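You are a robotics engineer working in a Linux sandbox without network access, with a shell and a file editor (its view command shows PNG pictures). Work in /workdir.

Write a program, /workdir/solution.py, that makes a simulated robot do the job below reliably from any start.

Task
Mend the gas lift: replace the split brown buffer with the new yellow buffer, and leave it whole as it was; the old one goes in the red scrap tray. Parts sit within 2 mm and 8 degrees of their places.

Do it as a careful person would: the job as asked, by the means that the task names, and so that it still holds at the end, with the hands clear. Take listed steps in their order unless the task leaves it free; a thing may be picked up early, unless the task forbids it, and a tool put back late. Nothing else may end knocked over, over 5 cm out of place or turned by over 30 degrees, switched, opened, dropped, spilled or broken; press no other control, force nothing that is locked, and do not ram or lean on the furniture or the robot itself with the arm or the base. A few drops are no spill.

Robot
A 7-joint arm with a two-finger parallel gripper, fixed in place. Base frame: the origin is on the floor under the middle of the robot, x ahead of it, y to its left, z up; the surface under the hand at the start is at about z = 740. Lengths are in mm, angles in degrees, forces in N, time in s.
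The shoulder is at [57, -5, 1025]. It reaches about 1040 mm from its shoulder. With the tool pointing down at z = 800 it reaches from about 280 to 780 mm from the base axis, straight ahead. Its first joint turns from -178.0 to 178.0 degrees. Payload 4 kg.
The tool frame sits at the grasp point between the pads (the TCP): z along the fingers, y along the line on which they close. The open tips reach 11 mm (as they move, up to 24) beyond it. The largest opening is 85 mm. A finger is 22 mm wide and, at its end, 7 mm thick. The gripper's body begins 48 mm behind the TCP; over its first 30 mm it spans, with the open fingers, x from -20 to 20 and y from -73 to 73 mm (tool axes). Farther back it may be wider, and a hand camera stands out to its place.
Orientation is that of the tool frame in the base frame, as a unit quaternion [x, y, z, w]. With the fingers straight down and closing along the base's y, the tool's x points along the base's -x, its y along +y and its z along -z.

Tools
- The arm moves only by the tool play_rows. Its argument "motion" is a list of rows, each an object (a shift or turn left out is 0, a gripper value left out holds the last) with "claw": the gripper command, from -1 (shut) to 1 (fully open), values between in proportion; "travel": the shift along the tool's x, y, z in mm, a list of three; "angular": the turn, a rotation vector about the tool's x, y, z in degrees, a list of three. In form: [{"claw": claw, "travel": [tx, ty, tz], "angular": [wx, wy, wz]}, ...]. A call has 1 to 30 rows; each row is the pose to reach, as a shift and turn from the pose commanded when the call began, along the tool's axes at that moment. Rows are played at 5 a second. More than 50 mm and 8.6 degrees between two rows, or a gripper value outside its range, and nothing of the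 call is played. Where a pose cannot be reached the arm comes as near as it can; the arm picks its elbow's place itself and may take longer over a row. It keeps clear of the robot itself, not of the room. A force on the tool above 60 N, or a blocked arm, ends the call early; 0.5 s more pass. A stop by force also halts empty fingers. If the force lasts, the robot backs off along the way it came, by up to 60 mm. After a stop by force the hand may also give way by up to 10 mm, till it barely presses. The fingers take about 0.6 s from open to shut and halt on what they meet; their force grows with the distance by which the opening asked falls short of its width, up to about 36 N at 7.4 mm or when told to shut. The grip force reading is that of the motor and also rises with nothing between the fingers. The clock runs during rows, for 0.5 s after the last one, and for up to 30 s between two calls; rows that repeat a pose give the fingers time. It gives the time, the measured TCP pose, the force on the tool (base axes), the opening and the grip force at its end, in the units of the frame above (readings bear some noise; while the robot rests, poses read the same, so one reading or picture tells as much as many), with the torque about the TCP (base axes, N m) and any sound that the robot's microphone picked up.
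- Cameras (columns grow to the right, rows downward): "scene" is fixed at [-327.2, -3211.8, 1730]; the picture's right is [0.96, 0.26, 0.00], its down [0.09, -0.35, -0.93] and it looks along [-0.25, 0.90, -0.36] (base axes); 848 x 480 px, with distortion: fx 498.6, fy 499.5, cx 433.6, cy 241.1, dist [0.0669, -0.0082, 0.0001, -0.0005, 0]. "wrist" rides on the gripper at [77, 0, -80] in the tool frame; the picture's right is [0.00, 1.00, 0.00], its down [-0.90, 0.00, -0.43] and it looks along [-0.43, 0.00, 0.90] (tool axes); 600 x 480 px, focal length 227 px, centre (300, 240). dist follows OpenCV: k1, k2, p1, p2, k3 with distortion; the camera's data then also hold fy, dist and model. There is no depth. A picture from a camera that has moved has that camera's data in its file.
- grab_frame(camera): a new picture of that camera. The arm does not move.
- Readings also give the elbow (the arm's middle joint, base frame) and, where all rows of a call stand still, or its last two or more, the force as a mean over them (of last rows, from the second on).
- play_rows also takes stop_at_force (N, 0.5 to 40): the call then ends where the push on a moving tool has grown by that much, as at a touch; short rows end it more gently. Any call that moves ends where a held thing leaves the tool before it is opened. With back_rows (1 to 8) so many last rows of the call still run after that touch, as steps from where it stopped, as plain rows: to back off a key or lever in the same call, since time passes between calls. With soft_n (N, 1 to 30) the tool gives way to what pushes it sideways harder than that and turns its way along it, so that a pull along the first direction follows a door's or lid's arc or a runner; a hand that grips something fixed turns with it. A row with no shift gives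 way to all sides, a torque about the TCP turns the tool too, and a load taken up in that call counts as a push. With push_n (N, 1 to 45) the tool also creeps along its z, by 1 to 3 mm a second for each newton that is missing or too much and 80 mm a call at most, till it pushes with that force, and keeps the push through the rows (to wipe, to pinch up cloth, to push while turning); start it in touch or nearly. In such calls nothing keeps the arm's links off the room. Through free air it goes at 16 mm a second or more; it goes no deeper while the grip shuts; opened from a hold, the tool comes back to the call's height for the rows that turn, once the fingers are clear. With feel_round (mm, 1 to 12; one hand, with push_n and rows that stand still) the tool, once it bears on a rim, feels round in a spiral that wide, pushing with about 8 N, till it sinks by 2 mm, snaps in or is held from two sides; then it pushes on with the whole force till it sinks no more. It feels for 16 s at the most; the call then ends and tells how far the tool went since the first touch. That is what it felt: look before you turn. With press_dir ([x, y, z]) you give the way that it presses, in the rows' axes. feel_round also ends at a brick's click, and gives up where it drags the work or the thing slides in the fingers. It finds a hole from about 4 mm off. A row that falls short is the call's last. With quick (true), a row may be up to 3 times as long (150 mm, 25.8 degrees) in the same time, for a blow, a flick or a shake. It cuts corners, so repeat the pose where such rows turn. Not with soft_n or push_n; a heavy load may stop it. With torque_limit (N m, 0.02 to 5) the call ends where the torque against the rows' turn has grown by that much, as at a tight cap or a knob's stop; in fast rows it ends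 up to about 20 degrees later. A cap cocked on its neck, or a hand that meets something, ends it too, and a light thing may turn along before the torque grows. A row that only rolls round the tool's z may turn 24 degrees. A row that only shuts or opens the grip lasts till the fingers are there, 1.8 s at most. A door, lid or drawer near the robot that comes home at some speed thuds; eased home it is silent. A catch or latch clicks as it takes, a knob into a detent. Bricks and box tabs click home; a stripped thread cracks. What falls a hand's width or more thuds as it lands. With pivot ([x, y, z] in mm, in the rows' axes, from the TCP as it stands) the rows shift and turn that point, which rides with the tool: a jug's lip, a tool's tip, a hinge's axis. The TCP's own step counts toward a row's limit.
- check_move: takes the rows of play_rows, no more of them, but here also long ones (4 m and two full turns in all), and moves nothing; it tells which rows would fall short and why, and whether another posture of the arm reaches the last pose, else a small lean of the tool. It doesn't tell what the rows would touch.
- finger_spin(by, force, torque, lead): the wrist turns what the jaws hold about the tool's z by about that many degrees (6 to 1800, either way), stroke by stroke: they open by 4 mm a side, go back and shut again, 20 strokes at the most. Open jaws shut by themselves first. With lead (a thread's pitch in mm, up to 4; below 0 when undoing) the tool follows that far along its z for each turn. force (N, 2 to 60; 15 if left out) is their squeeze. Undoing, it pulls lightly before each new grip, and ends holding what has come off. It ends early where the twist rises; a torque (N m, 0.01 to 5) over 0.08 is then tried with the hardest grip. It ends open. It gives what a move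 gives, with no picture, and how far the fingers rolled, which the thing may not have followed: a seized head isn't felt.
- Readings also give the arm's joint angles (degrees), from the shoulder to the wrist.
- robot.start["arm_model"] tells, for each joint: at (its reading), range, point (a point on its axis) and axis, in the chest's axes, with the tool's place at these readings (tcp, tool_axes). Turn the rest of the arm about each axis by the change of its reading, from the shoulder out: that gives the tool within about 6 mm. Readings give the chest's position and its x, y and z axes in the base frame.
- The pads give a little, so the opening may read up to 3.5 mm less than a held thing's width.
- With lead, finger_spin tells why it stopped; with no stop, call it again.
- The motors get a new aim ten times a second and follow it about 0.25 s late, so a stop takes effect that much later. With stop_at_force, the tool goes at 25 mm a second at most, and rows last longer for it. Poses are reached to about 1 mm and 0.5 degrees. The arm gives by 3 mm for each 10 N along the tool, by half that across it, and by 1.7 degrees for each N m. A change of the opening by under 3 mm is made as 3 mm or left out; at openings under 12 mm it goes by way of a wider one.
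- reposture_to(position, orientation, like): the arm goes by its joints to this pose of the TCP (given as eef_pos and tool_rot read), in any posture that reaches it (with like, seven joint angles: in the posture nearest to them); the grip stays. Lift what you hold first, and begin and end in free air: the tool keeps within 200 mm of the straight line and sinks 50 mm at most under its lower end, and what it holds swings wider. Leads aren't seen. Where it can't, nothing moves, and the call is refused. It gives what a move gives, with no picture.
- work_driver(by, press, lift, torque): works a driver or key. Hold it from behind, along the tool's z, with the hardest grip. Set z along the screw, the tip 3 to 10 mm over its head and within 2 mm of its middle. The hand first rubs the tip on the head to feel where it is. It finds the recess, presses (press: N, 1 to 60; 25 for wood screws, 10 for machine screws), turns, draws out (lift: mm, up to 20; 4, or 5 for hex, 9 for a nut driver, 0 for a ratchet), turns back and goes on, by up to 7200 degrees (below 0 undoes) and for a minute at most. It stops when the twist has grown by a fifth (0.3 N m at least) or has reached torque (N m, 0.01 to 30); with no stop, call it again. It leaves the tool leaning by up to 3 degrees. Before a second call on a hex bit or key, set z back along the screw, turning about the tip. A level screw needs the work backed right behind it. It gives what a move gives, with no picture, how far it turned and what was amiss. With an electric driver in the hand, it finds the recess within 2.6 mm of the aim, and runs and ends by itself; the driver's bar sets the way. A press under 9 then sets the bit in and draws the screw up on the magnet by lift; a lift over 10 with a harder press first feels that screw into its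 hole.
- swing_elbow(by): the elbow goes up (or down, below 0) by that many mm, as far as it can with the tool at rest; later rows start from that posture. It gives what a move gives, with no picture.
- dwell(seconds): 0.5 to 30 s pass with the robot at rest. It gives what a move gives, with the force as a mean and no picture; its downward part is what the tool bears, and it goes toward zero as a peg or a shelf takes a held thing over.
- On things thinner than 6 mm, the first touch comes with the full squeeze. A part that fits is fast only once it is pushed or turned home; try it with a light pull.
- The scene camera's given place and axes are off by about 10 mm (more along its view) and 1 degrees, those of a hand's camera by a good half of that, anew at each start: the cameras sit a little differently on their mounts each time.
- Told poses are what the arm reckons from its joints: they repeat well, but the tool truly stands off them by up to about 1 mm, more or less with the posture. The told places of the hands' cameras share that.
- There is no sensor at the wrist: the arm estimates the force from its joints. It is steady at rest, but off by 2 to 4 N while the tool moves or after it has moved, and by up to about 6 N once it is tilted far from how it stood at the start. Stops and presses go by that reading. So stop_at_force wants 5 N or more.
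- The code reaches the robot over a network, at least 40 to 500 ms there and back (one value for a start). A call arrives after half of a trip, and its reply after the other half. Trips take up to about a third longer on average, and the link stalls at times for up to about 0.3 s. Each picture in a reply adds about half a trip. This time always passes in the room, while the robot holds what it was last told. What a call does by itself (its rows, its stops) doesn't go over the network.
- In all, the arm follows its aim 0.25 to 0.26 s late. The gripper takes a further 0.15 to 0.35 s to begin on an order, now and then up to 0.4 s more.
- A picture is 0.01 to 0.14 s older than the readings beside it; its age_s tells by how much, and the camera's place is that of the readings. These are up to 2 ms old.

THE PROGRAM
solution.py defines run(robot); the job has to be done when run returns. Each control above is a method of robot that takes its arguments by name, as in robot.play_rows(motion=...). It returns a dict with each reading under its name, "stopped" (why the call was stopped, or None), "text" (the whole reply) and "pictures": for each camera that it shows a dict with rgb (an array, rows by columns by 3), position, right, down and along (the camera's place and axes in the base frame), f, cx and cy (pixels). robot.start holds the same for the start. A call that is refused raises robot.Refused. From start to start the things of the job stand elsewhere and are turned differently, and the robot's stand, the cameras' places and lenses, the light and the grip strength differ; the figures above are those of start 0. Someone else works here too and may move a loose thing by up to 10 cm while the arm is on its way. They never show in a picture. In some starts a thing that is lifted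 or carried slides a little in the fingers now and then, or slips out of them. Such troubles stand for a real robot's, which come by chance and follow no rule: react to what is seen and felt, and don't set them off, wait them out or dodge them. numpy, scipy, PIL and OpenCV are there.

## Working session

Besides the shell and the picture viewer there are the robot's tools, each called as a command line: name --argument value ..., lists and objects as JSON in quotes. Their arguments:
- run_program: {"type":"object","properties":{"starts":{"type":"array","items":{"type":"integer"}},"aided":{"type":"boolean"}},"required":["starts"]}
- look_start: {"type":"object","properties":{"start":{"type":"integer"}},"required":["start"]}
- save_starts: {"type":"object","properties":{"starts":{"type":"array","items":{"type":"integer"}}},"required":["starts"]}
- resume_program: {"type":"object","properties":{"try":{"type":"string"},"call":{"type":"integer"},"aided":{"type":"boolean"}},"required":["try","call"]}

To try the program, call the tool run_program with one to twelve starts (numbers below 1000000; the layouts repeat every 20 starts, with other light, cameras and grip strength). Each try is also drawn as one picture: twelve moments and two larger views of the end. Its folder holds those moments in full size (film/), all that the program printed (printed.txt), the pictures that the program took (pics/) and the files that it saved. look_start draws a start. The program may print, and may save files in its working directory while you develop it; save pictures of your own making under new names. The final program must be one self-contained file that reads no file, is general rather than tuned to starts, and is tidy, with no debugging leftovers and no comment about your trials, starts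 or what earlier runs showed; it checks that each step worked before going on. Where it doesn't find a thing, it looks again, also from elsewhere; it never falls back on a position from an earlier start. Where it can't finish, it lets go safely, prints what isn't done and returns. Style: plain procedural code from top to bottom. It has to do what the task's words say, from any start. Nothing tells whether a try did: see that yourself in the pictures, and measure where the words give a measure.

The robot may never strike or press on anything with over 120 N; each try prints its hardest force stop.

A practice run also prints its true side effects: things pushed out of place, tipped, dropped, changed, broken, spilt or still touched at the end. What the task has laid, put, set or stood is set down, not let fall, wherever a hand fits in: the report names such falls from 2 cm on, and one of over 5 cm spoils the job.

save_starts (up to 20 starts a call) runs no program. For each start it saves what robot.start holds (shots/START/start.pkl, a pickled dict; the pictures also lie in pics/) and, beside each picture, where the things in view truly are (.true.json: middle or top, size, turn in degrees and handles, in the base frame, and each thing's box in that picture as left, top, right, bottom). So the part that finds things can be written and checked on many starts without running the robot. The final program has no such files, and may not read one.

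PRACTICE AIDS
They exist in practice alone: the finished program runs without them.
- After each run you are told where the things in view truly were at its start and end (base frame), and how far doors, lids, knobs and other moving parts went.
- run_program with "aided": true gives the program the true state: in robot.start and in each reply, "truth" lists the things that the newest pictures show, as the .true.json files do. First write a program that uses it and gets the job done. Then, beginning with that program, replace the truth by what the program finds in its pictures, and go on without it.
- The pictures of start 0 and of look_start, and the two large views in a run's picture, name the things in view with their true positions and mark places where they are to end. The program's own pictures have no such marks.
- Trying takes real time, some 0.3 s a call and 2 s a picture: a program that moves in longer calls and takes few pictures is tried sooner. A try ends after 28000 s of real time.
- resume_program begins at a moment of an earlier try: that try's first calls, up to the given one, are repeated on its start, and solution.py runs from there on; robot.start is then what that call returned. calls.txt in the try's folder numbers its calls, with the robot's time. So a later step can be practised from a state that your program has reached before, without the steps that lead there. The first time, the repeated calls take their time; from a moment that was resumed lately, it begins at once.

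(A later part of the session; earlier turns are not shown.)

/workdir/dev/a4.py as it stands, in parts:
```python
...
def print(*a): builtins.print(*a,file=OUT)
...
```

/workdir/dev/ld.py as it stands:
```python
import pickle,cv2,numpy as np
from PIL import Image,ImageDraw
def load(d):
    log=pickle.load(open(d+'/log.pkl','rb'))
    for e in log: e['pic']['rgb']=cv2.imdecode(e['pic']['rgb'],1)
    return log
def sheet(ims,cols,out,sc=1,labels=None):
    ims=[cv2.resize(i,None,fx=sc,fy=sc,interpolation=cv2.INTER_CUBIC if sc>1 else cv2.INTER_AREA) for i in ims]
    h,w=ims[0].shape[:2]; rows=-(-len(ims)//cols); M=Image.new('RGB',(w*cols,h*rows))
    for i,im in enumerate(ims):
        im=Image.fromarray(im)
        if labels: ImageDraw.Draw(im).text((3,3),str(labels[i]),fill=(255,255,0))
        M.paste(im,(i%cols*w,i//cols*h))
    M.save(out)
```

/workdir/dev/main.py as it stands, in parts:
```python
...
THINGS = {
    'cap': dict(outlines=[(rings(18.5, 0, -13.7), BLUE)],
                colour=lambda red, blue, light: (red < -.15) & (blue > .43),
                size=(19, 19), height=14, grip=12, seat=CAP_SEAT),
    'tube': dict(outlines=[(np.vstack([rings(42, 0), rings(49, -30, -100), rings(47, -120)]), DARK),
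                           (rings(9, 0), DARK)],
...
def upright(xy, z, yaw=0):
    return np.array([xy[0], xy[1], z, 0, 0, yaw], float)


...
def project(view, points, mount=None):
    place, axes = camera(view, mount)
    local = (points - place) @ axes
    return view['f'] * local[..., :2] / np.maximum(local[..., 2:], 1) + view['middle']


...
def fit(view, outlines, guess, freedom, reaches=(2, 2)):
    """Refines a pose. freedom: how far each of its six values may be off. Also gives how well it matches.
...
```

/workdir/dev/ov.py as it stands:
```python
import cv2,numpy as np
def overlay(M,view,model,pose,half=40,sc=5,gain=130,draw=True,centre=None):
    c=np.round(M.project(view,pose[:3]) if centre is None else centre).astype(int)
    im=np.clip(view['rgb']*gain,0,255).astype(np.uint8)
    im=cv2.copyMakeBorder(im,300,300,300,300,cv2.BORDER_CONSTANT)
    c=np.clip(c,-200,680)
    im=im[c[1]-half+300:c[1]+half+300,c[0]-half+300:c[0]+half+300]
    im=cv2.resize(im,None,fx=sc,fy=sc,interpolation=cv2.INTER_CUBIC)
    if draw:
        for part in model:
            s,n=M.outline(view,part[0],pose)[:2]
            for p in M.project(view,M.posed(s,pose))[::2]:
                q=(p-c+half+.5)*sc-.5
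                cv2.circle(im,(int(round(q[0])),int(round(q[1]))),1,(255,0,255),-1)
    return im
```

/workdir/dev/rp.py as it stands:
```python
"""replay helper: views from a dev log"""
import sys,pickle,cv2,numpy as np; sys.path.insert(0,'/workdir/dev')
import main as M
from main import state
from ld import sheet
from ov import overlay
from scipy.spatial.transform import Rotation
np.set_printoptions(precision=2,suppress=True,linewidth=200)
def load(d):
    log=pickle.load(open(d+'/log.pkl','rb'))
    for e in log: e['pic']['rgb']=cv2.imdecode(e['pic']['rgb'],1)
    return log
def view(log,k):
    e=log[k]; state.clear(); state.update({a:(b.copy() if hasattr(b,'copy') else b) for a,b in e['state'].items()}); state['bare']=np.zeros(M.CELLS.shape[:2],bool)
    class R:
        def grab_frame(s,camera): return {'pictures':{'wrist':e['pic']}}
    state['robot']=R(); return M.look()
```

run_program --starts '[1,8,42,45,46,47,49,40,51,52,53,54]' --aided true

```text
start 1: the program ran to its end; ended at 477 s after 300 calls; force stops 0; side effects: none; picture: runs/020_start1/film.png
truly, at the start (base frame, mm): yellow buffer middle [604.0, 15.0, 751.0], turned 170.0 degrees; outer tube middle [556.0, 150.0, 852.0], turned -90.0 degrees; retaining cap middle [556.0, 150.0, 920.0], turned -90.0 degrees; scrap top [595.0, -125.0, 744.0], turned -60.0 degrees
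truly, at the end (base frame, mm): outer tube middle [556.0, 151.0, 852.0], turned -90.0 degrees; retaining cap middle [556.0, 150.0, 920.0], turned -79.0 degrees; split brown buffer middle [595.0, -125.0, 755.0], turned -90.0 degrees; scrap top [595.0, -125.0, 744.0], turned -60.0 degrees; leaflet middle [782.0, 301.0, 873.0], turned -94.0 degrees; parking board middle [526.0, 369.0, 759.0], turned -90.0 degrees; red scrap tray middle [595.0, -125.0, 757.0], turned -60.0 degrees
The gas lift has its new buffer and is whole again; the old buffer is in the scrap tray.

start 8: the program ran to its end; ended at 336 s after 261 calls; force stops 0; side effects: none; picture: runs/020_start8/film.png
truly, at the start (base frame, mm): outer tube middle [556.0, 100.0, 852.0], turned -90.0 degrees; retaining cap middle [556.0, 100.0, 920.0], turned -90.0 degrees; scrap top [469.0, -98.0, 744.0], turned 112.0 degrees; parking board middle [526.0, 320.0, 759.0], turned -90.0 degrees
truly, at the end (base frame, mm): outer tube middle [557.0, 100.0, 852.0], turned -90.0 degrees; retaining cap middle [556.0, 100.0, 920.0], turned -105.0 degrees; split brown buffer middle [470.0, -98.0, 755.0], turned -75.0 degrees; scrap top [469.0, -98.0, 744.0], turned 112.0 degrees; red scrap tray middle [469.0, -98.0, 757.0], turned 112.0 degrees; parking board middle [526.0, 318.0, 759.0], turned -90.0 degrees; leaflet middle [819.0, 368.0, 873.0], turned -73.0 degrees
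!! Setback tube slipped out of the fingers
The gas lift has its new buffer and is whole again; the old buffer is in the scrap tray.

start 42: the program ran to its end; ended at 321 s after 270 calls; force stops 0; side effects: none; picture: runs/020_start42/film.png
truly, at the start (base frame, mm): yellow buffer middle [546.0, -99.0, 751.0], turned 130.0 degrees; outer tube middle [606.0, 50.0, 852.0], turned -90.0 degrees; retaining cap middle [606.0, 50.0, 920.0], turned -90.0 degrees; scrap top [697.0, -83.0, 744.0], turned -78.0 degrees; parking board middle [576.0, 270.0, 759.0], turned -90.0 degrees
truly, at the end (base frame, mm): outer tube middle [606.0, 50.0, 852.0], turned -90.0 degrees; retaining cap middle [606.0, 50.0, 920.0], turned -90.0 degrees; split brown buffer middle [697.0, -82.0, 755.0], turned -75.0 degrees; scrap top [697.0, -83.0, 744.0], turned -78.0 degrees; red scrap tray middle [697.0, -83.0, 757.0], turned -78.0 degrees; parking board middle [576.0, 268.0, 759.0], turned -90.0 degrees; leaflet middle [857.0, 235.0, 873.0], turned -106.0 degrees
The gas lift has its new buffer and is whole again; the old buffer is in the scrap tray.

start 45: the program ran to its end; ended at 385 s after 291 calls; force stops 0; side effects: none; picture: runs/020_start45/film.png
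truly, at the start (base frame, mm): yellow buffer middle [546.0, 140.0, 751.0], turned -22.0 degrees; outer tube middle [656.0, 100.0, 852.0], turned -90.0 degrees; retaining cap middle [656.0, 100.0, 920.0], turned -90.0 degrees; scrap top [707.0, -37.0, 744.0], turned 10.0 degrees
truly, at the end (base frame, mm): outer tube middle [656.0, 100.0, 852.0], turned -135.0 degrees; retaining cap middle [656.0, 100.0, 920.0], turned -90.0 degrees; split brown buffer middle [707.0, -36.0, 755.0], turned -180.0 degrees; scrap top [707.0, -37.0, 744.0], turned 10.0 degrees; red scrap tray middle [707.0, -37.0, 757.0], turned 10.0 degrees; parking board middle [627.0, 322.0, 759.0], turned -90.0 degrees; leaflet middle [831.0, 369.0, 873.0], turned -106.0 degrees
The gas lift has its new buffer and is whole again; the old buffer is in the scrap tray.

start 46: the program ran to its end; ended at 254 s after 197 calls; force stops 0; side effects: none; picture: runs/020_start46/film.png
truly, at the start (base frame, mm): yellow buffer middle [664.0, 7.0, 751.0], turned 73.0 degrees; outer tube middle [656.0, 150.0, 852.0], turned -90.0 degrees; retaining cap middle [656.0, 150.0, 920.0], turned -90.0 degrees; scrap top [611.0, -151.0, 744.0], turned 15.0 degrees
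truly, at the end (base frame, mm): yellow buffer middle [656.0, 150.0, 861.0], turned 73.0 degrees; bearing washer middle [656.0, 150.0, 901.0], turned -86.0 degrees; outer tube middle [481.0, 380.0, 800.0], turned -87.0 degrees; retaining cap middle [480.0, 160.0, 747.0], turned -90.0 degrees; split brown buffer middle [612.0, -151.0, 755.0], turned -165.0 degrees; scrap top [611.0, -151.0, 744.0], turned 15.0 degrees; parking board middle [627.0, 371.0, 759.0], turned -90.0 degrees; red scrap tray middle [611.0, -151.0, 757.0], turned 15.0 degrees; leaflet middle [933.0, 398.0, 873.0], turned -83.0 degrees
!! Unfinished a cage is missing
Stopped because a cage is missing. Not done: put bearing back, put tube back, put cap back, press cap home.

start 47: the program ran to its end; ended at 352 s after 270 calls; force stops 0; side effects: none; picture: runs/020_start47/film.png
truly, at the start (base frame, mm): yellow buffer middle [405.0, 73.0, 751.0], turned -37.0 degrees; outer tube middle [556.0, 150.0, 852.0], turned -90.0 degrees; retaining cap middle [556.0, 150.0, 920.0], turned -90.0 degrees; scrap top [604.0, -99.0, 744.0], turned -160.0 degrees
truly, at the end (base frame, mm): yellow buffer middle [557.0, 150.0, 861.0], turned -37.0 degrees; bearing washer middle [556.0, 150.0, 901.0], turned -114.0 degrees; ball cage middle [556.0, 150.0, 904.0], turned -113.0 degrees; bearing washer middle [556.0, 149.0, 908.0], turned -90.0 degrees; outer tube middle [395.0, 371.0, 765.0], turned 36.0 degrees; retaining cap middle [379.0, 198.0, 747.0], turned -90.0 degrees; split brown buffer middle [606.0, -99.0, 755.0], turned -150.0 degrees; scrap top [604.0, -99.0, 744.0], turned -160.0 degrees; red scrap tray middle [604.0, -99.0, 757.0], turned -160.0 degrees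; leaflet middle [798.0, 403.0, 873.0], turned -76.0 degrees
!! Setback tube slipped out of the fingers
!! Unfinished tube is nowhere to be seen
Stopped because tube is nowhere to be seen. Not done: put tube back, put cap back, press cap home.

start 49: the program ran to its end; ended at 322 s after 263 calls; force stops 0; side effects: none; picture: runs/020_start49/film.png
truly, at the start (base frame, mm): yellow buffer middle [700.0, 29.0, 751.0], turned -25.0 degrees; outer tube middle [606.0, 150.0, 852.0], turned -90.0 degrees; retaining cap middle [606.0, 150.0, 920.0], turned -90.0 degrees; scrap top [454.0, 41.0, 744.0], turned -33.0 degrees; red scrap tray middle [454.0, 41.0, 757.0], turned -33.0 degrees
truly, at the end (base frame, mm): yellow buffer middle [606.0, 150.0, 861.0], turned -25.0 degrees; bearing washer middle [606.0, 150.0, 908.0], turned -98.0 degrees; outer tube middle [531.0, 405.0, 772.0], turned -79.0 degrees; retaining cap middle [440.0, 240.0, 747.0], turned -90.0 degrees; split brown buffer middle [453.0, 40.0, 755.0], turned -56.0 degrees; scrap top [454.0, 41.0, 744.0], turned -33.0 degrees; red scrap tray middle [454.0, 41.0, 757.0], turned -33.0 degrees
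!! Setback tube slipped out of the fingers
!! Unfinished tube is nowhere to be seen
Stopped because tube is nowhere to be seen. Not done: put tube back, put cap back, press cap home.

start 40: the program ran to its end; ended at 291 s after 252 calls; force stops 0; side effects: none; picture: runs/020_start40/film.png
truly, at the start (base frame, mm): yellow buffer middle [665.0, -78.0, 751.0], turned 49.0 degrees; outer tube middle [556.0, 50.0, 852.0], turned -90.0 degrees; retaining cap middle [556.0, 50.0, 920.0], turned -90.0 degrees; scrap top [647.0, -199.0, 744.0], turned 33.0 degrees
truly, at the end (base frame, mm): yellow buffer middle [557.0, 50.0, 861.0], turned 48.0 degrees; bearing washer middle [556.0, 50.0, 904.0], turned -90.0 degrees; ball cage middle [556.0, 50.0, 907.0], turned -92.0 degrees; bearing washer middle [556.0, 50.0, 901.0], turned -89.0 degrees; outer tube middle [380.0, 281.0, 800.0], turned -90.0 degrees; retaining cap middle [381.0, 61.0, 747.0], turned -90.0 degrees; split brown buffer middle [647.0, -198.0, 755.0], turned -135.0 degrees; scrap top [647.0, -199.0, 744.0], turned 33.0 degrees; parking board middle [526.0, 268.0, 759.0], turned -90.0 degrees; red scrap tray middle [647.0, -199.0, 757.0], turned 33.0 degrees; leaflet middle [773.0, 391.0, 873.0], turned -77.0 degrees
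!! Unfinished a cage is missing
Stopped because a cage is missing. Not done: put bearing back, put tube back, put cap back, press cap home.

start 51: the program ran to its end; ended at 361 s after 246 calls; force stops 0; side effects: none; picture: runs/020_start51/film.png
truly, at the start (base frame, mm): yellow buffer middle [647.0, -72.0, 751.0], turned 121.0 degrees; outer tube middle [556.0, 150.0, 852.0], turned -90.0 degrees; retaining cap middle [556.0, 150.0, 920.0], turned -90.0 degrees; scrap top [429.0, -10.0, 744.0], turned -124.0 degrees
truly, at the end (base frame, mm): outer tube middle [556.0, 151.0, 852.0], turned -90.0 degrees; retaining cap middle [556.0, 150.0, 920.0], turned -90.0 degrees; split brown buffer middle [430.0, -9.0, 755.0], turned -120.0 degrees; scrap top [429.0, -10.0, 744.0], turned -124.0 degrees; red scrap tray middle [429.0, -10.0, 757.0], turned -124.0 degrees; parking board middle [526.0, 368.0, 759.0], turned -90.0 degrees; leaflet middle [835.0, 381.0, 873.0], turned -95.0 degrees
The gas lift has its new buffer and is whole again; the old buffer is in the scrap tray.

start 52: the program ran to its end; ended at 342 s after 238 calls; force stops 0; side effects: none; picture: runs/020_start52/film.png
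truly, at the start (base frame, mm): yellow buffer middle [436.0, -110.0, 751.0], turned -142.0 degrees; outer tube middle [556.0, 0.0, 852.0], turned -90.0 degrees; retaining cap middle [556.0, 0.0, 920.0], turned -90.0 degrees; scrap top [605.0, -158.0, 744.0], turned 106.0 degrees; red scrap tray middle [605.0, -158.0, 757.0], turned 106.0 degrees
truly, at the end (base frame, mm): outer tube middle [556.0, 0.0, 852.0], turned -86.0 degrees; retaining cap middle [556.0, 0.0, 920.0], turned -73.0 degrees; split brown buffer middle [605.0, -157.0, 755.0], turned -71.0 degrees; scrap top [605.0, -158.0, 744.0], turned 106.0 degrees; red scrap tray middle [605.0, -158.0, 757.0], turned 106.0 degrees; leaflet middle [795.0, 172.0, 873.0], turned -91.0 degrees; parking board middle [526.0, 218.0, 759.0], turned -90.0 degrees
The gas lift has its new buffer and is whole again; the old buffer is in the scrap tray.

start 53: the program ran to its end; ended at 365 s after 260 calls; force stops 0; side effects: none; picture: runs/020_start53/film.png
truly, at the start (base frame, mm): yellow buffer middle [434.0, -72.0, 751.0], turned 158.0 degrees; outer tube middle [556.0, 0.0, 852.0], turned -90.0 degrees; retaining cap middle [556.0, 0.0, 920.0], turned -90.0 degrees; scrap top [655.0, -147.0, 744.0], turned -101.0 degrees
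truly, at the end (base frame, mm): outer tube middle [556.0, 1.0, 852.0], turned -90.0 degrees; retaining cap middle [556.0, 0.0, 920.0], turned -90.0 degrees; split brown buffer middle [655.0, -147.0, 755.0], turned -90.0 degrees; scrap top [655.0, -147.0, 744.0], turned -101.0 degrees; red scrap tray middle [655.0, -147.0, 757.0], turned -101.0 degrees; parking board middle [526.0, 218.0, 759.0], turned -90.0 degrees; leaflet middle [839.0, 243.0, 873.0], turned -102.0 degrees
The gas lift has its new buffer and is whole again; the old buffer is in the scrap tray.

start 54: the program ran to its end; ended at 373 s after 258 calls; force stops 0; side effects: none; picture: runs/020_start54/film.png
truly, at the start (base frame, mm): yellow buffer middle [505.0, -30.0, 751.0], turned 83.0 degrees; outer tube middle [606.0, 150.0, 852.0], turned -90.0 degrees; retaining cap middle [606.0, 150.0, 920.0], turned -90.0 degrees; scrap top [732.0, -73.0, 744.0], turned -120.0 degrees
truly, at the end (base frame, mm): outer tube middle [607.0, 150.0, 852.0], turned -90.0 degrees; retaining cap middle [606.0, 150.0, 920.0], turned -90.0 degrees; split brown buffer middle [734.0, -71.0, 755.0], turned -120.0 degrees; scrap top [732.0, -73.0, 744.0], turned -120.0 degrees; parking board middle [576.0, 368.0, 759.0], turned -90.0 degrees; red scrap tray middle [732.0, -73.0, 757.0], turned -120.0 degrees; leaflet middle [845.0, 414.0, 873.0], turned -110.0 degrees
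The gas lift has its new buffer and is whole again; the old buffer is in the scrap tray.
```

```bash
cd /workdir; python dev/summ.py runs/020*
```

```text
020_start1 grip 23.5 wc wc - - wc wc w wcw ['pop', 'thud', 'snap'] [[557.24, 149.1]] | L tub:0.47 R boa:0.5 R tub:0.59 T cap:0.57 T old :0.51 T tube:0.37
      PIC 17 take_tube_off/thread_on_peg/come_over_peg/come_over not recognised ('board', False, [526.96, 369.02, 754.0, 0.0, 0.0, -0.05], [0.49, 0.12, 0.49, 0.09, 0.32])
      PIC 20 take_tube_off/thread_on_peg/come_over_peg/come_over not recognised ('board', False, [527.1, 368.69, 754.0, 0.0, 0.0, 0.02], [0.49, 0.05, 0.49, 0.06, 0.32])
      PIC 22 take_tube_off/thread_on_peg/come_over_peg/come_over not recognised ('board', False, [527.14, 368.74, 754.0, 0.0, 0.0, -0.12], [0.49, 0.07, 0.49, 0.06, 0.32])
      PIC 25 take_tube_off/thread_on_peg/come_over_peg/come_over not recognised ('board', False, [527.16, 368.7, 754.0, 0.0, 0.0, -0.08], [0.5, 0.07, 0.5, 0.02, 0.32])
      PIC 30 take_tube_off/thread_on_peg/thread not recognised ('board', False, [527.23, 368.52, 754.0, 0.0, 0.0, 0.06], [0.49, 0.06, 0.49, 0.06, 0.31])
      PIC 31 take_tube_off/thread_on_peg/thread not recognised ('board', False, [527.23, 368.52, 754.0, 0.0, 0.0, 0.06], [0.48, 0.07, 0.48, 0.09, 0.31])
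      PIC 32 take_tube_off/thread_on_peg/thread not recognised ('board', False, [527.23, 368.52, 754.0, 0.0, 0.0, 0.06], [0.48, 0.05, 0.48, 0.08, 0.31])
      PIC 33 take_tube_off/thread_on_peg/thread not recognised ('board', False, [527.23, 368.52, 754.0, 0.0, 0.0, 0.06], [0.49, 0.09, 0.49, 0.04, 0.31])
      PIC 43 take_bearing_off/park_pile/thread_on_peg/thread not recognised ('board', False, [526.83, 365.88, 754.0, 0.0, 0.0, -0.23], [0.35, 0.02, 0.13, 0.11, 0.25, 0.12, 0.17])
      93 put_cap_back/put_on_lift/thread_on_lift/thread/move 451.9 [556.1, 149.4, 939.7] F [-1.4, -0.8, 0.4] w 18.8 g 23.1 stopped in row 9: the force on the t
020_start40 grip 33.6 wc wc - - c w w c w ['pop', 'thud'] [[555.96, 50.57]] | L tub:0.47 R boa:0.5 T old :0.45 T tube:0.41
      PIC 18 take_tube_off/thread_on_peg/thread not recognised ('board', False, [526.41, 270.2, 754.0, 0.0, 0.0, -0.04], [0.5, 0.11, 0.5, 0.17, 0.33])
      PIC 19 take_tube_off/thread_on_peg/thread not recognised ('board', False, [526.41, 270.2, 754.0, 0.0, 0.0, -0.04], [0.5, 0.14, 0.5, 0.07, 0.32])
      PIC 21 take_tube_off/thread_on_peg/thread not recognised ('board', False, [526.24, 270.21, 754.0, 0.0, 0.0, -0.18], [0.48, 0.09, 0.48, 0.03, 0.32])
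      PIC 22 take_tube_off/thread_on_peg/thread not recognised ('board', False, [526.24, 270.21, 754.0, 0.0, 0.0, -0.18], [0.49, 0.14, 0.49, 0.11, 0.31])
      PIC 33 take_bearing_off/park_pile/thread_on_peg/thread not recognised ('board', False, [526.23, 267.23, 754.0, 0.0, 0.0, -0.06], [0.37, 0.05, 0.18, 0.15, 0.37, 0.09, 0.23])
      69 put_bearing_back/thread_on_lift/thread/move 263.8 [555.4, 50.2, 939.5] F [2.6, -0.8, 2.2] w 23.5 g 33.0 stopped in row 6: the force on the tool change
      75 put_bearing_back/thread_on_lift/thread/move 271.0 [555.3, 50.2, 939.5] F [-2.1, -1.5, 2.6] w 23.5 g 32.9 stopped in row 6: the force on the tool chang
      82 put_bearing_back/thread_on_lift/thread/move 279.9 [556.0, 51.1, 939.5] F [0.3, -0.6, 3.5] w 23.5 g 32.7 stopped in row 7: the force on the tool change
      PIC 86 put_bearing_back/pile_on_lift/look_at_lift !! Unfinished a cage is missing
020_start42 grip 30.5 wc wc - - wc wc w wcw ['pop', 'thud', 'snap'] [[606.41, 49.74]] | L tub:0.52 R boa:0.51 T ('wa:0.58 T old :0.39 T tube:0.31
      PIC 29 take_bearing_off/park_pile/thread_on_peg/thread not recognised ('board', False, [576.11, 266.97, 754.0, 0.0, 0.0, 0.05], [0.45, 0.02, 0.14, 0.07, 0.45, 0.11, 0.2])
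      PIC 30 take_bearing_off/park_pile/thread_on_peg/thread not recognised ('board', False, [576.11, 266.97, 754.0, 0.0, 0.0, 0.05], [0.46, 0.03, 0.15, 0.12, 0.24, 0.03, 0.2])
      PIC 31 take_bearing_off/park_pile/thread_on_peg/thread not recognised ('board', False, [576.11, 266.97, 754.0, 0.0, 0.0, 0.05], [0.46, 0.02, 0.16, 0.09, 0.24, 0.03, 0.2])
      PIC 32 take_bearing_off/park_pile/thread_on_peg/thread not recognised ('board', False, [576.11, 266.97, 754.0, 0.0, 0.0, 0.05], [0.47, 0.05, 0.47, 0.17, 0.26, 0.08, 0.19])
      PIC 33 take_bearing_off/park_pile/thread_on_peg/thread not recognised ('board', False, [576.11, 266.97, 754.0, 0.0, 0.0, 0.05], [0.45, 0.02, 0.16, 0.15, 0.45, 0.11, 0.19])
020_start45 grip 42.5 wc wc - - wc wc w wcw ['pop', 'thud', 'snap'] [[655.07, 100.77]] | L tub:0.54 R boa:0.51 R tra:0.54 T ('wa:0.54 T old :0.51 T tube:0.41
      PIC 29 take_bearing_off/park_pile/thread_on_peg/thread not recognised ('board', False, [625.44, 317.21, 754.0, 0.0, 0.0, 0.27], [0.38, 0.04, 0.19, 0.13, 0.15, 0.1, 0.16])
      29 take_bearing_off/park_pile/thread_on_peg/thread/move 148.9 [626.0, 371.4, 793.2] F [-1.0, 0.9, 1.9] w 23.5 g 42.0 stopped in row 5: the force on the t
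      PIC 31 take_bearing_off/park_pile/thread_on_peg/thread not recognised ('board', False, [625.44, 317.21, 754.0, 0.0, 0.0, 0.27], [0.42, 0.03, 0.22, 0.15, 0.24, 0.07, 0.23])
      PIC 32 take_bearing_off/park_pile/thread_on_peg/thread not recognised ('board', False, [625.44, 317.21, 754.0, 0.0, 0.0, 0.27], [0.32, 0.07, 0.17, 0.07, 0.2, 0.14, 0.2])
      32 take_bearing_off/park_pile/thread_on_peg/thread/move 153.3 [626.1, 371.7, 793.3] F [-0.1, -0.4, 0.4] w 23.5 g 41.6 stopped in row 6: the force on the 
      PIC 34 take_bearing_off/park_pile/thread_on_peg/thread not recognised ('board', False, [625.44, 317.21, 754.0, 0.0, 0.0, 0.27], [0.42, 0.08, 0.16, 0.12, 0.44, 0.15, 0.18])
      PIC 35 take_bearing_off/park_pile/thread_on_peg/thread not recognised ('board', False, [625.44, 317.21, 754.0, 0.0, 0.0, 0.27], [0.38, 0.04, 0.18, 0.12, 0.48, 0.11, 0.29])
      35 take_bearing_off/park_pile/thread_on_peg/thread/move 157.5 [625.5, 372.5, 793.1] F [-0.5, 0.3, 1.2] w 23.5 g 41.6 stopped in row 5: the force on the t
      PIC 37 take_bearing_off/park_pile/thread_on_peg/thread not recognised ('board', False, [625.44, 317.21, 754.0, 0.0, 0.0, 0.27], [0.41, 0.04, 0.19, 0.14, 0.25, 0.16, 0.2])
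      PIC 38 take_bearing_off/park_pile/thread_on_peg/thread not recognised ('board', False, [625.44, 317.21, 754.0, 0.0, 0.0, 0.27], [0.4, 0.08, 0.22, 0.14, 0.24, 0.06, 0.19])
      38 take_bearing_off/park_pile/thread_on_peg/thread/move 162.2 [626.4, 370.6, 793.0] F [0.5, 1.0, -0.2] w 23.5 g 42.2 stopped in row 7: the force on the t
      PIC 40 take_bearing_off/park_pile/thread_on_peg/thread not recognised ('board', False, [625.44, 317.21, 754.0, 0.0, 0.0, 0.27], [0.42, 0.09, 0.36, 0.18, 0.25, 0.07, 0.21])
      PIC 41 take_bearing_off/park_pile/thread_on_peg/thread not recognised ('board', False, [625.44, 317.21, 754.0, 0.0, 0.0, 0.27], [0.34, 0.05, 0.18, 0.09, 0.32, 0.13, 0.2])
      41 take_bearing_off/park_pile/thread_on_peg/thread/move 166.9 [627.1, 371.2, 793.0] F [0.6, -1.1, 1.1] w 23.5 g 42.0 stopped in row 6: the force on the t
020_start46 grip 30.4 wc wc - - - w w ['pop', 'thud'] [[656.41, 151.17]] | L tub:0.52 R boa:0.52 T old :0.5 T tube:0.45
      PIC 15 take_tube_off slide tube [ 0.   0.3 -3.2] [0.25, 0.8]
      PIC 32 take_bearing_off/park_pile/thread_on_peg/thread not recognised ('board', False, [626.13, 367.28, 754.0, 0.0, 0.0, 0.12], [0.41, 0.03, 0.21, 0.16, 0.46, 0.14, 0.3])
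      32 take_bearing_off/park_pile/thread_on_peg/thread/move 144.7 [626.4, 421.5, 793.6] F [0.5, -0.7, 1.8] w 23.5 g 29.1 stopped in row 8: the force on the t
      PIC 34 take_bearing_off/park_pile/thread_on_peg/thread not recognised ('board', False, [626.13, 367.28, 754.0, 0.0, 0.0, 0.12], [0.43, 0.03, 0.17, 0.05, 0.49, 0.12, 0.31])
      PIC 35 take_bearing_off/park_pile/thread_on_peg/thread not recognised ('board', False, [626.13, 367.28, 754.0, 0.0, 0.0, 0.12], [0.39, 0.02, 0.2, 0.2, 0.45, 0.06, 0.3])
      35 take_bearing_off/park_pile/thread_on_peg/thread/move 149.1 [625.7, 421.3, 793.7] F [0.4, -1.3, 1.7] w 23.5 g 29.5 stopped in row 7: the force on the t
      PIC 38 take_bearing_off/park_pile/thread_on_peg/thread not recognised ('board', False, [627.29, 371.28, 754.0, 0.0, 0.0, 0.06], [0.44, 0.05, 0.44, 0.11, 0.29])
      PIC 39 take_bearing_off/park_pile/thread_on_peg/thread not recognised ('board', False, [627.29, 371.28, 754.0, 0.0, 0.0, 0.06], [0.42, 0.19, 0.31, 0.18, 0.27])
      PIC 40 take_bearing_off/park_pile/thread_on_peg/thread not recognised ('board', False, [627.29, 371.28, 754.0, 0.0, 0.0, 0.06], [0.45, 0.01, 0.14, 0.18, 0.26, 0.17, 0.24])
      PIC 45 scrap_old_buffer slide old buffer [0.1 1.  2.2] [0.74, 0.94]
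      PIC 64 put_bearing_back/pile_on_lift/look_at_lift !! Unfinished a cage is missing
020_start47 grip 23.4 wc wc - - wc wc w wcw ['pop', 'thud', 'thud'] [[555.95, 152.65]] | H tube:0.21 L tub:0.04 R boa:0.51 T old :0.43 T tube:0.42
      PIC 17 take_tube_off/thread_on_peg/come_over_peg/come_over not recognised ('board', False, [525.47, 373.13, 754.0, 0.0, 0.0, 0.2], [0.5, 0.06, 0.5, 0.08, 0.32])
      PIC 20 take_tube_off/thread_on_peg/come_over_peg/come_over not recognised ('board', False, [525.95, 372.71, 754.0, 0.0, 0.0, 0.33], [0.5, 0.13, 0.5, 0.08, 0.32])
      PIC 24 take_tube_off/thread_on_peg/thread slide tube [-0.1 -0.5 -3. ] [0.27, 0.75]
      PIC 25 take_tube_off/thread_on_peg/thread not recognised ('board', False, [525.64, 373.0, 754.0, 0.0, 0.0, 0.12], [0.49, 0.17, 0.49, 0.11, 0.32])
      PIC 35 take_bearing_off/park_pile/thread_on_peg/thread not recognised ('board', False, [525.65, 369.32, 754.0, 0.0, 0.0, 0.27], [0.33, 0.05, 0.15, 0.13, 0.24, 0.1, 0.16])
      74 put_tube_back/put_on_lift/thread_on_lift/thread/move 308.3 [556.6, 153.0, 1030.5] F [-1.5, 0.0, -1.2] w 0.0 g 17.5 stopped in row 1: the held thing le
      PIC 74 put_tube_back/put_on_lift/thread_on_lift/thread !! Setback tube slipped out of the fingers
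      PIC 75 put_tube_back/put_on_lift/fetch/look_at_lift on_lift ('tube', None, [0.04])
      PIC 76 put_tube_back/put_on_lift/fetch/come_over not recognised ('tube', False, [556.6, 153.0, 860.0, 0.0, 0.0, 0.0], [0.21, 0.25, 0.21, 0.32])
      PIC 77 put_tube_back/put_on_lift/fetch/come_over/search_for not recognised ('tube', False, [556.6, 153.0, 860.0, 0.0, 0.0, 0.0], [0.37, 0.31])
      PIC 78 put_tube_back/put_on_lift/fetch/come_over/search_for not recognised ('tube', False, [556.6, 153.0, 860.0, 0.0, 0.0, 0.0], [])
      PIC 79 put_tube_back/put_on_lift/fetch/come_over/search_for not recognised ('tube', False, [556.6, 153.0, 860.0, 0.0, 0.0, 0.0], [])
      PIC 80 put_tube_back/put_on_lift/fetch/come_over/search_for not recognised ('tube', False, [556.6, 153.0, 860.0, 0.0, 0.0, 0.0], [0.38, 0.36])
      PIC 81 put_tube_back/put_on_lift/fetch/come_over/search_for not recognised ('tube', False, [556.6, 153.0, 860.0, 0.0, 0.0, 0.0], [0.28, 0.25, 0.32, 0.24, 0.25, 0.36])
020_start49 grip 33.5 wc wc - - wc wc w wcw ['pop', 'thud', 'thud'] [[605.12, 149.09]] | L tub:0.51 R boa:0.54 T old :0.47 T tube:0.5
      19 take_tube_off/thread_on_peg/thread/move 94.8 [575.4, 369.6, 854.2] F [-2.1, -0.4, -0.9] w 48.8 g 32.0 stopped in row 16: the force on the tool changed
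      PIC 20 take_tube_off/thread_on_peg/thread slide tube [-0.2  0.4 -3.3] [0.21, 0.73]
      PIC 30 take_bearing_off/park_pile/thread_on_peg/thread not recognised ('board', False, [574.9, 365.33, 754.0, 0.0, 0.0, 0.13], [0.39, 0.03, 0.2, 0.11, 0.45, 0.02, 0.3])
      PIC 31 take_bearing_off/park_pile/thread_on_peg/thread not recognised ('board', False, [574.9, 365.33, 754.0, 0.0, 0.0, 0.13], [0.39, 0.02, 0.18, 0.19, 0.43, 0.08, 0.31])
      31 take_bearing_off/park_pile/thread_on_peg/thread/move 140.0 [576.3, 421.2, 793.4] F [-1.9, -0.2, 1.0] w 23.6 g 32.7 stopped in row 6: the force on the 
      PIC 33 take_bearing_off/park_pile/thread_on_peg/thread not recognised ('board', False, [574.9, 365.33, 754.0, 0.0, 0.0, 0.13], [0.41, 0.06, 0.44, 0.1, 0.43, 0.08, 0.18])
      PIC 34 take_bearing_off/park_pile/thread_on_peg/thread not recognised ('board', False, [574.9, 365.33, 754.0, 0.0, 0.0, 0.13], [0.4, 0.02, 0.19, 0.17, 0.44, 0.08, 0.32])
      PIC 35 take_bearing_off/park_pile/thread_on_peg/thread not recognised ('board', False, [574.9, 365.33, 754.0, 0.0, 0.0, 0.13], [0.37, 0.04, 0.2, 0.19, 0.44, 0.15, 0.19])
      PIC 36 take_bearing_off/park_pile/thread_on_peg/thread not recognised ('board', False, [574.9, 365.33, 754.0, 0.0, 0.0, 0.13], [0.37, 0.02, 0.18, 0.1, 0.43, 0.16, 0.21])
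      PIC 37 take_bearing_off/park_pile/thread_on_peg/thread not recognised ('board', False, [574.9, 365.33, 754.0, 0.0, 0.0, 0.13], [0.41, 0.04, 0.2, 0.09, 0.44, 0.08, 0.32])
      37 take_bearing_off/park_pile/thread_on_peg/thread/move 147.9 [575.7, 421.3, 793.3] F [-3.0, 1.3, 1.0] w 23.6 g 33.2 stopped in row 7: the force on the t
      PIC 39 take_bearing_off/park_pile/thread_on_peg/thread not recognised ('board', False, [574.9, 365.33, 754.0, 0.0, 0.0, 0.13], [0.44, 0.03, 0.21, 0.16, 0.46, 0.06, 0.32])
      PIC 40 take_bearing_off/park_pile/thread_on_peg/thread not recognised ('board', False, [574.9, 365.33, 754.0, 0.0, 0.0, 0.13], [0.4, 0.02, 0.2, 0.17, 0.43, 0.06, 0.27])
      PIC 45 scrap_old_buffer slide old buffer [0.2 0.2 1.8] [0.8, 0.91]
020_start51 grip 23.6 wc wc - - wc wc w wcw ['pop', 'thud', 'snap'] [[554.87, 150.63]] | L tub:0.45 R boa:0.51 T old :0.51 T tube:0.36
      PIC 29 take_bearing_off/park_pile/thread_on_peg/thread not recognised ('board', False, [524.74, 367.71, 754.0, 0.0, 0.0, -0.02], [0.48, 0.04, 0.18, 0.23, 0.48, 0.1, 0.29])
      PIC 34 scrap_old_buffer slide old buffer [-0.1  0.4  1.5] [0.78, 0.93]
020_start52 grip 42.3 wc wc - - wc wc w wcw ['pop', 'thud', 'snap'] [[556.58, -1.54]] | L tub:0.59 R boa:0.52 T old :0.44 T tube:0.44
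      PIC 29 take_bearing_off/park_pile/thread_on_peg/thread not recognised ('board', False, [526.42, 214.97, 754.0, 0.0, 0.0, 0.06], [0.41, 0.03, 0.18, 0.15, 0.49, 0.07, 0.26])
020_start53 grip 37.5 wc wc - - wc wc w wcw ['pop', 'thud', 'snap'] [[554.95, -0.44]] | L tub:0.54 R boa:0.51 T old :0.45 T tube:0.34
      PIC 30 take_bearing_off/park_pile/thread_on_peg/thread not recognised ('board', False, [524.78, 215.43, 754.0, 0.0, 0.0, 0.02], [0.36, 0.02, 0.18, 0.09, 0.22, 0.1, 0.16])
      30 take_bearing_off/park_pile/thread_on_peg/thread/move 156.0 [526.1, 270.4, 793.9] F [-1.5, -1.0, 0.4] w 23.7 g 36.5 stopped in row 6: the force on the 
      PIC 32 take_bearing_off/park_pile/thread_on_peg/thread not recognised ('board', False, [524.78, 215.43, 754.0, 0.0, 0.0, 0.02], [0.36, 0.05, 0.1, 0.07, 0.24, 0.13, 0.17])
      PIC 33 take_bearing_off/park_pile/thread_on_peg/thread not recognised ('board', False, [524.78, 215.43, 754.0, 0.0, 0.0, 0.02], [0.34, 0.03, 0.17, 0.06, 0.22, 0.08, 0.16])
      PIC 34 take_bearing_off/park_pile/thread_on_peg/thread not recognised ('board', False, [524.78, 215.43, 754.0, 0.0, 0.0, 0.02], [0.35, 0.02, 0.17, 0.08, 0.23, 0.1, 0.14])
      PIC 35 take_bearing_off/park_pile/thread_on_peg/thread not recognised ('board', False, [524.78, 215.43, 754.0, 0.0, 0.0, 0.02], [0.35, 0.07, 0.13, 0.04, 0.21, 0.11, 0.16])
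      PIC 36 take_bearing_off/park_pile/thread_on_peg/thread not recognised ('board', False, [524.78, 215.43, 754.0, 0.0, 0.0, 0.02], [0.35, 0.01, 0.16, 0.07, 0.23, 0.09, 0.13])
      36 take_bearing_off/park_pile/thread_on_peg/thread/move 165.2 [525.9, 271.2, 794.0] F [-1.5, -0.9, -0.6] w 23.7 g 36.7 stopped in row 6: the force on the
      PIC 38 take_bearing_off/park_pile/thread_on_peg/thread not recognised ('board', False, [524.78, 215.43, 754.0, 0.0, 0.0, 0.02], [0.34, 0.08, 0.1, 0.04, 0.25, 0.09, 0.16])
      PIC 39 take_bearing_off/park_pile/thread_on_peg/thread not recognised ('board', False, [524.78, 215.43, 754.0, 0.0, 0.0, 0.02], [0.33, 0.03, 0.15, 0.08, 0.24, 0.07, 0.15])
      PIC 40 take_bearing_off/park_pile/thread_on_peg/thread not recognised ('board', False, [524.78, 215.43, 754.0, 0.0, 0.0, 0.02], [0.35, 0.03, 0.16, 0.04, 0.24, 0.11, 0.16])
020_start54 grip 39.6 wc wc - - wc wc w wcw ['pop', 'thud', 'snap'] [[605.64, 150.62]] | L tub:0.56 R boa:0.52 T cap:0.57 T old :0.52 T tube:0.46
      PIC 30 take_bearing_off/park_pile/thread_on_peg/thread not recognised ('board', False, [575.51, 367.36, 754.0, 0.0, 0.0, 0.07], [0.36, 0.04, 0.44, 0.04, 0.26])
020_start8 grip 44.5 wc wc - - wc wc w wcw ['pop', 'thud', 'snap'] [[556.87, 98.5]] | L tub:0.48 R boa:0.5 T old :0.46 T tube:0.38
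      PIC 29 take_bearing_off/park_pile/thread_on_peg/thread not recognised ('board', False, [526.64, 315.66, 754.0, 0.0, 0.0, 0.05], [0.36, 0.02, 0.16, 0.08, 0.42, 0.04, 0.16])
      60 put_tube_back/put_on_lift/thread_on_lift/carry/travel/move 261.0 [379.0, 320.5, 989.9] F [-1.6, 0.1, 0.2] w 4.9 g 2.8 stopped in row 5: the held thing
      PIC 60 put_tube_back/put_on_lift/fetch/take !! Setback tube slipped out of the fingers
```

```bash
cd /workdir/dev; cat > t4.py <<'E'
from rp import *
import sys
def tr(e,name):
    return [o for o in (e['truth'] or []) if o['name']==name]
ims=[];lab=[]
for d in ('020_start53','020_start49','020_start40'):
    log=load('../runs/'+d)
    e=log[10]; off=np.array(tr(e,'retaining cap')[0]['centre'][:2])-e['state']['lift']
    print(d,'off',off)
    for k,e in enumerate(log):
        if 'peg' in e['tag'] and tr(e,'parking board') and k<36:
            v=view(log,k); b=np.array(tr(e,'parking board')[0]['centre'][:2])-off
            p,m=M.fit(v,M.THINGS['board']['outlines'],M.upright(b,754),[5,5,0,0,0,3],(4,2.5,2))
            print(k,e['tag'][-30:],v['tcp'].round(0),p[:2]-b,round(m,2))
            if k in (28,30) and len(ims)<8:
                c=M.project(v,np.array([b[0],b[1]+85,750]))
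                ims.append(overlay(M,v,M.THINGS['board']['outlines'],M.upright(b,754),70,3,150,centre=c)); lab.append(f'{d} {k}')
sheet(ims,3,'/tmp/a.png',1,lab)
E
python t4.py
```

```text
020_start53 off [1.05 0.44]
16 on_peg/come_over_peg/come_over [ 524.  219. 1037.] [-0.47 -0.02] 0.72
17 on_peg/come_over_peg/come_over [524. 220. 890.] [-0.58 -0.19] 0.53
18 _tube_off/thread_on_peg/thread [524. 220. 890.] [-0.54 -0.16] 0.52
19 _tube_off/thread_on_peg/thread [525. 221. 879.] [-0.31 -0.22] 0.51
20 _tube_off/thread_on_peg/thread [524. 220. 879.] [-0.31 -0.11] 0.51
27 on_peg/come_over_peg/come_over [524. 274. 964.] [-0.47 -2.21] 0.85
28 on_peg/come_over_peg/come_over [525. 271. 863.] [-0.08 -1.39] 0.56
29 park_pile/thread_on_peg/thread [525. 271. 863.] [-0.13 -1.  ] 0.57
30 park_pile/thread_on_peg/thread [525. 270. 798.] [-0.16 -0.52] 0.41
31 park_pile/thread_on_peg/thread [525. 270. 794.] [-0.02 -0.73] 0.43
32 park_pile/thread_on_peg/thread [524. 271. 804.] [-0.02 -0.38] 0.44
33 park_pile/thread_on_peg/thread [525. 270. 799.] [-0.1 -0.7] 0.4
34 park_pile/thread_on_peg/thread [525. 271. 799.] [-0.19 -0.32] 0.4
35 park_pile/thread_on_peg/thread [525. 270. 799.] [-0.29 -0.74] 0.41
020_start49 off [0.88 0.91]
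16 on_peg/come_over_peg/come_over [ 575.  370. 1035.] [-0.42 -0.28] 0.71
17 on_peg/come_over_peg/come_over [574. 369. 890.] [-0.37 -0.12] 0.54
18 _tube_off/thread_on_peg/thread [574. 369. 890.] [-0.38 -0.07] 0.55
19 _tube_off/thread_on_peg/thread [574. 368. 879.] [-0.47 -0.19] 0.53
20 _tube_off/thread_on_peg/thread [574. 369. 854.] [-0.24  0.15] 0.52
27 on_peg/come_over_peg/come_over [573. 424. 964.] [-0.39 -2.41] 0.83
28 on_peg/come_over_peg/come_over [575. 421. 864.] [-0.28 -3.84] 0.6
29 park_pile/thread_on_peg/thread [575. 421. 864.] [-0.13 -0.09] 0.61
30 park_pile/thread_on_peg/thread [574. 421. 799.] [ 0.12 -0.22] 0.44
31 park_pile/thread_on_peg/thread [575. 420. 798.] [ 0.06 -0.54] 0.4
32 park_pile/thread_on_peg/thread [575. 420. 793.] [ 0.29 -0.11] 0.45
33 park_pile/thread_on_peg/thread [575. 420. 803.] [ 0.23 -0.61] 0.44
34 park_pile/thread_on_peg/thread [574. 420. 799.] [ 0.21 -0.43] 0.43
35 park_pile/thread_on_peg/thread [575. 420. 799.] [ 0.18 -0.34] 0.43
020_start40 off [ 0.04 -0.57]
16 on_peg/come_over_peg/come_over [ 527.  272. 1035.] [-0.04 -0.26] 0.67
17 on_peg/come_over_peg/come_over [525. 270. 889.] [ 0.52 -0.27] 0.51
18 _tube_off/thread_on_peg/thread [525. 270. 889.] [ 0.41 -0.48] 0.51
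19 _tube_off/thread_on_peg/thread [526. 271. 879.] [ 0.28 -0.24] 0.48
20 _tube_off/thread_on_peg/thread [526. 269. 879.] [ 0.5  -0.38] 0.49
21 _tube_off/thread_on_peg/thread [526. 269. 878.] [ 0.23 -0.34] 0.49
22 _tube_off/thread_on_peg/thread [526. 271. 878.] [ 0.42 -0.03] 0.48
23 _tube_off/thread_on_peg/thread [526. 270. 878.] [ 0.11 -0.02] 0.5
30 on_peg/come_over_peg/come_over [526. 327. 964.] [-0.14 -2.21] 0.82
31 on_peg/come_over_peg/come_over [526. 323. 863.] [ 0.14 -3.23] 0.51
32 park_pile/thread_on_peg/thread [526. 323. 863.] [ 0.2  -3.21] 0.5
33 park_pile/thread_on_peg/thread [526. 323. 800.] [ 0.16 -0.59] 0.47
```

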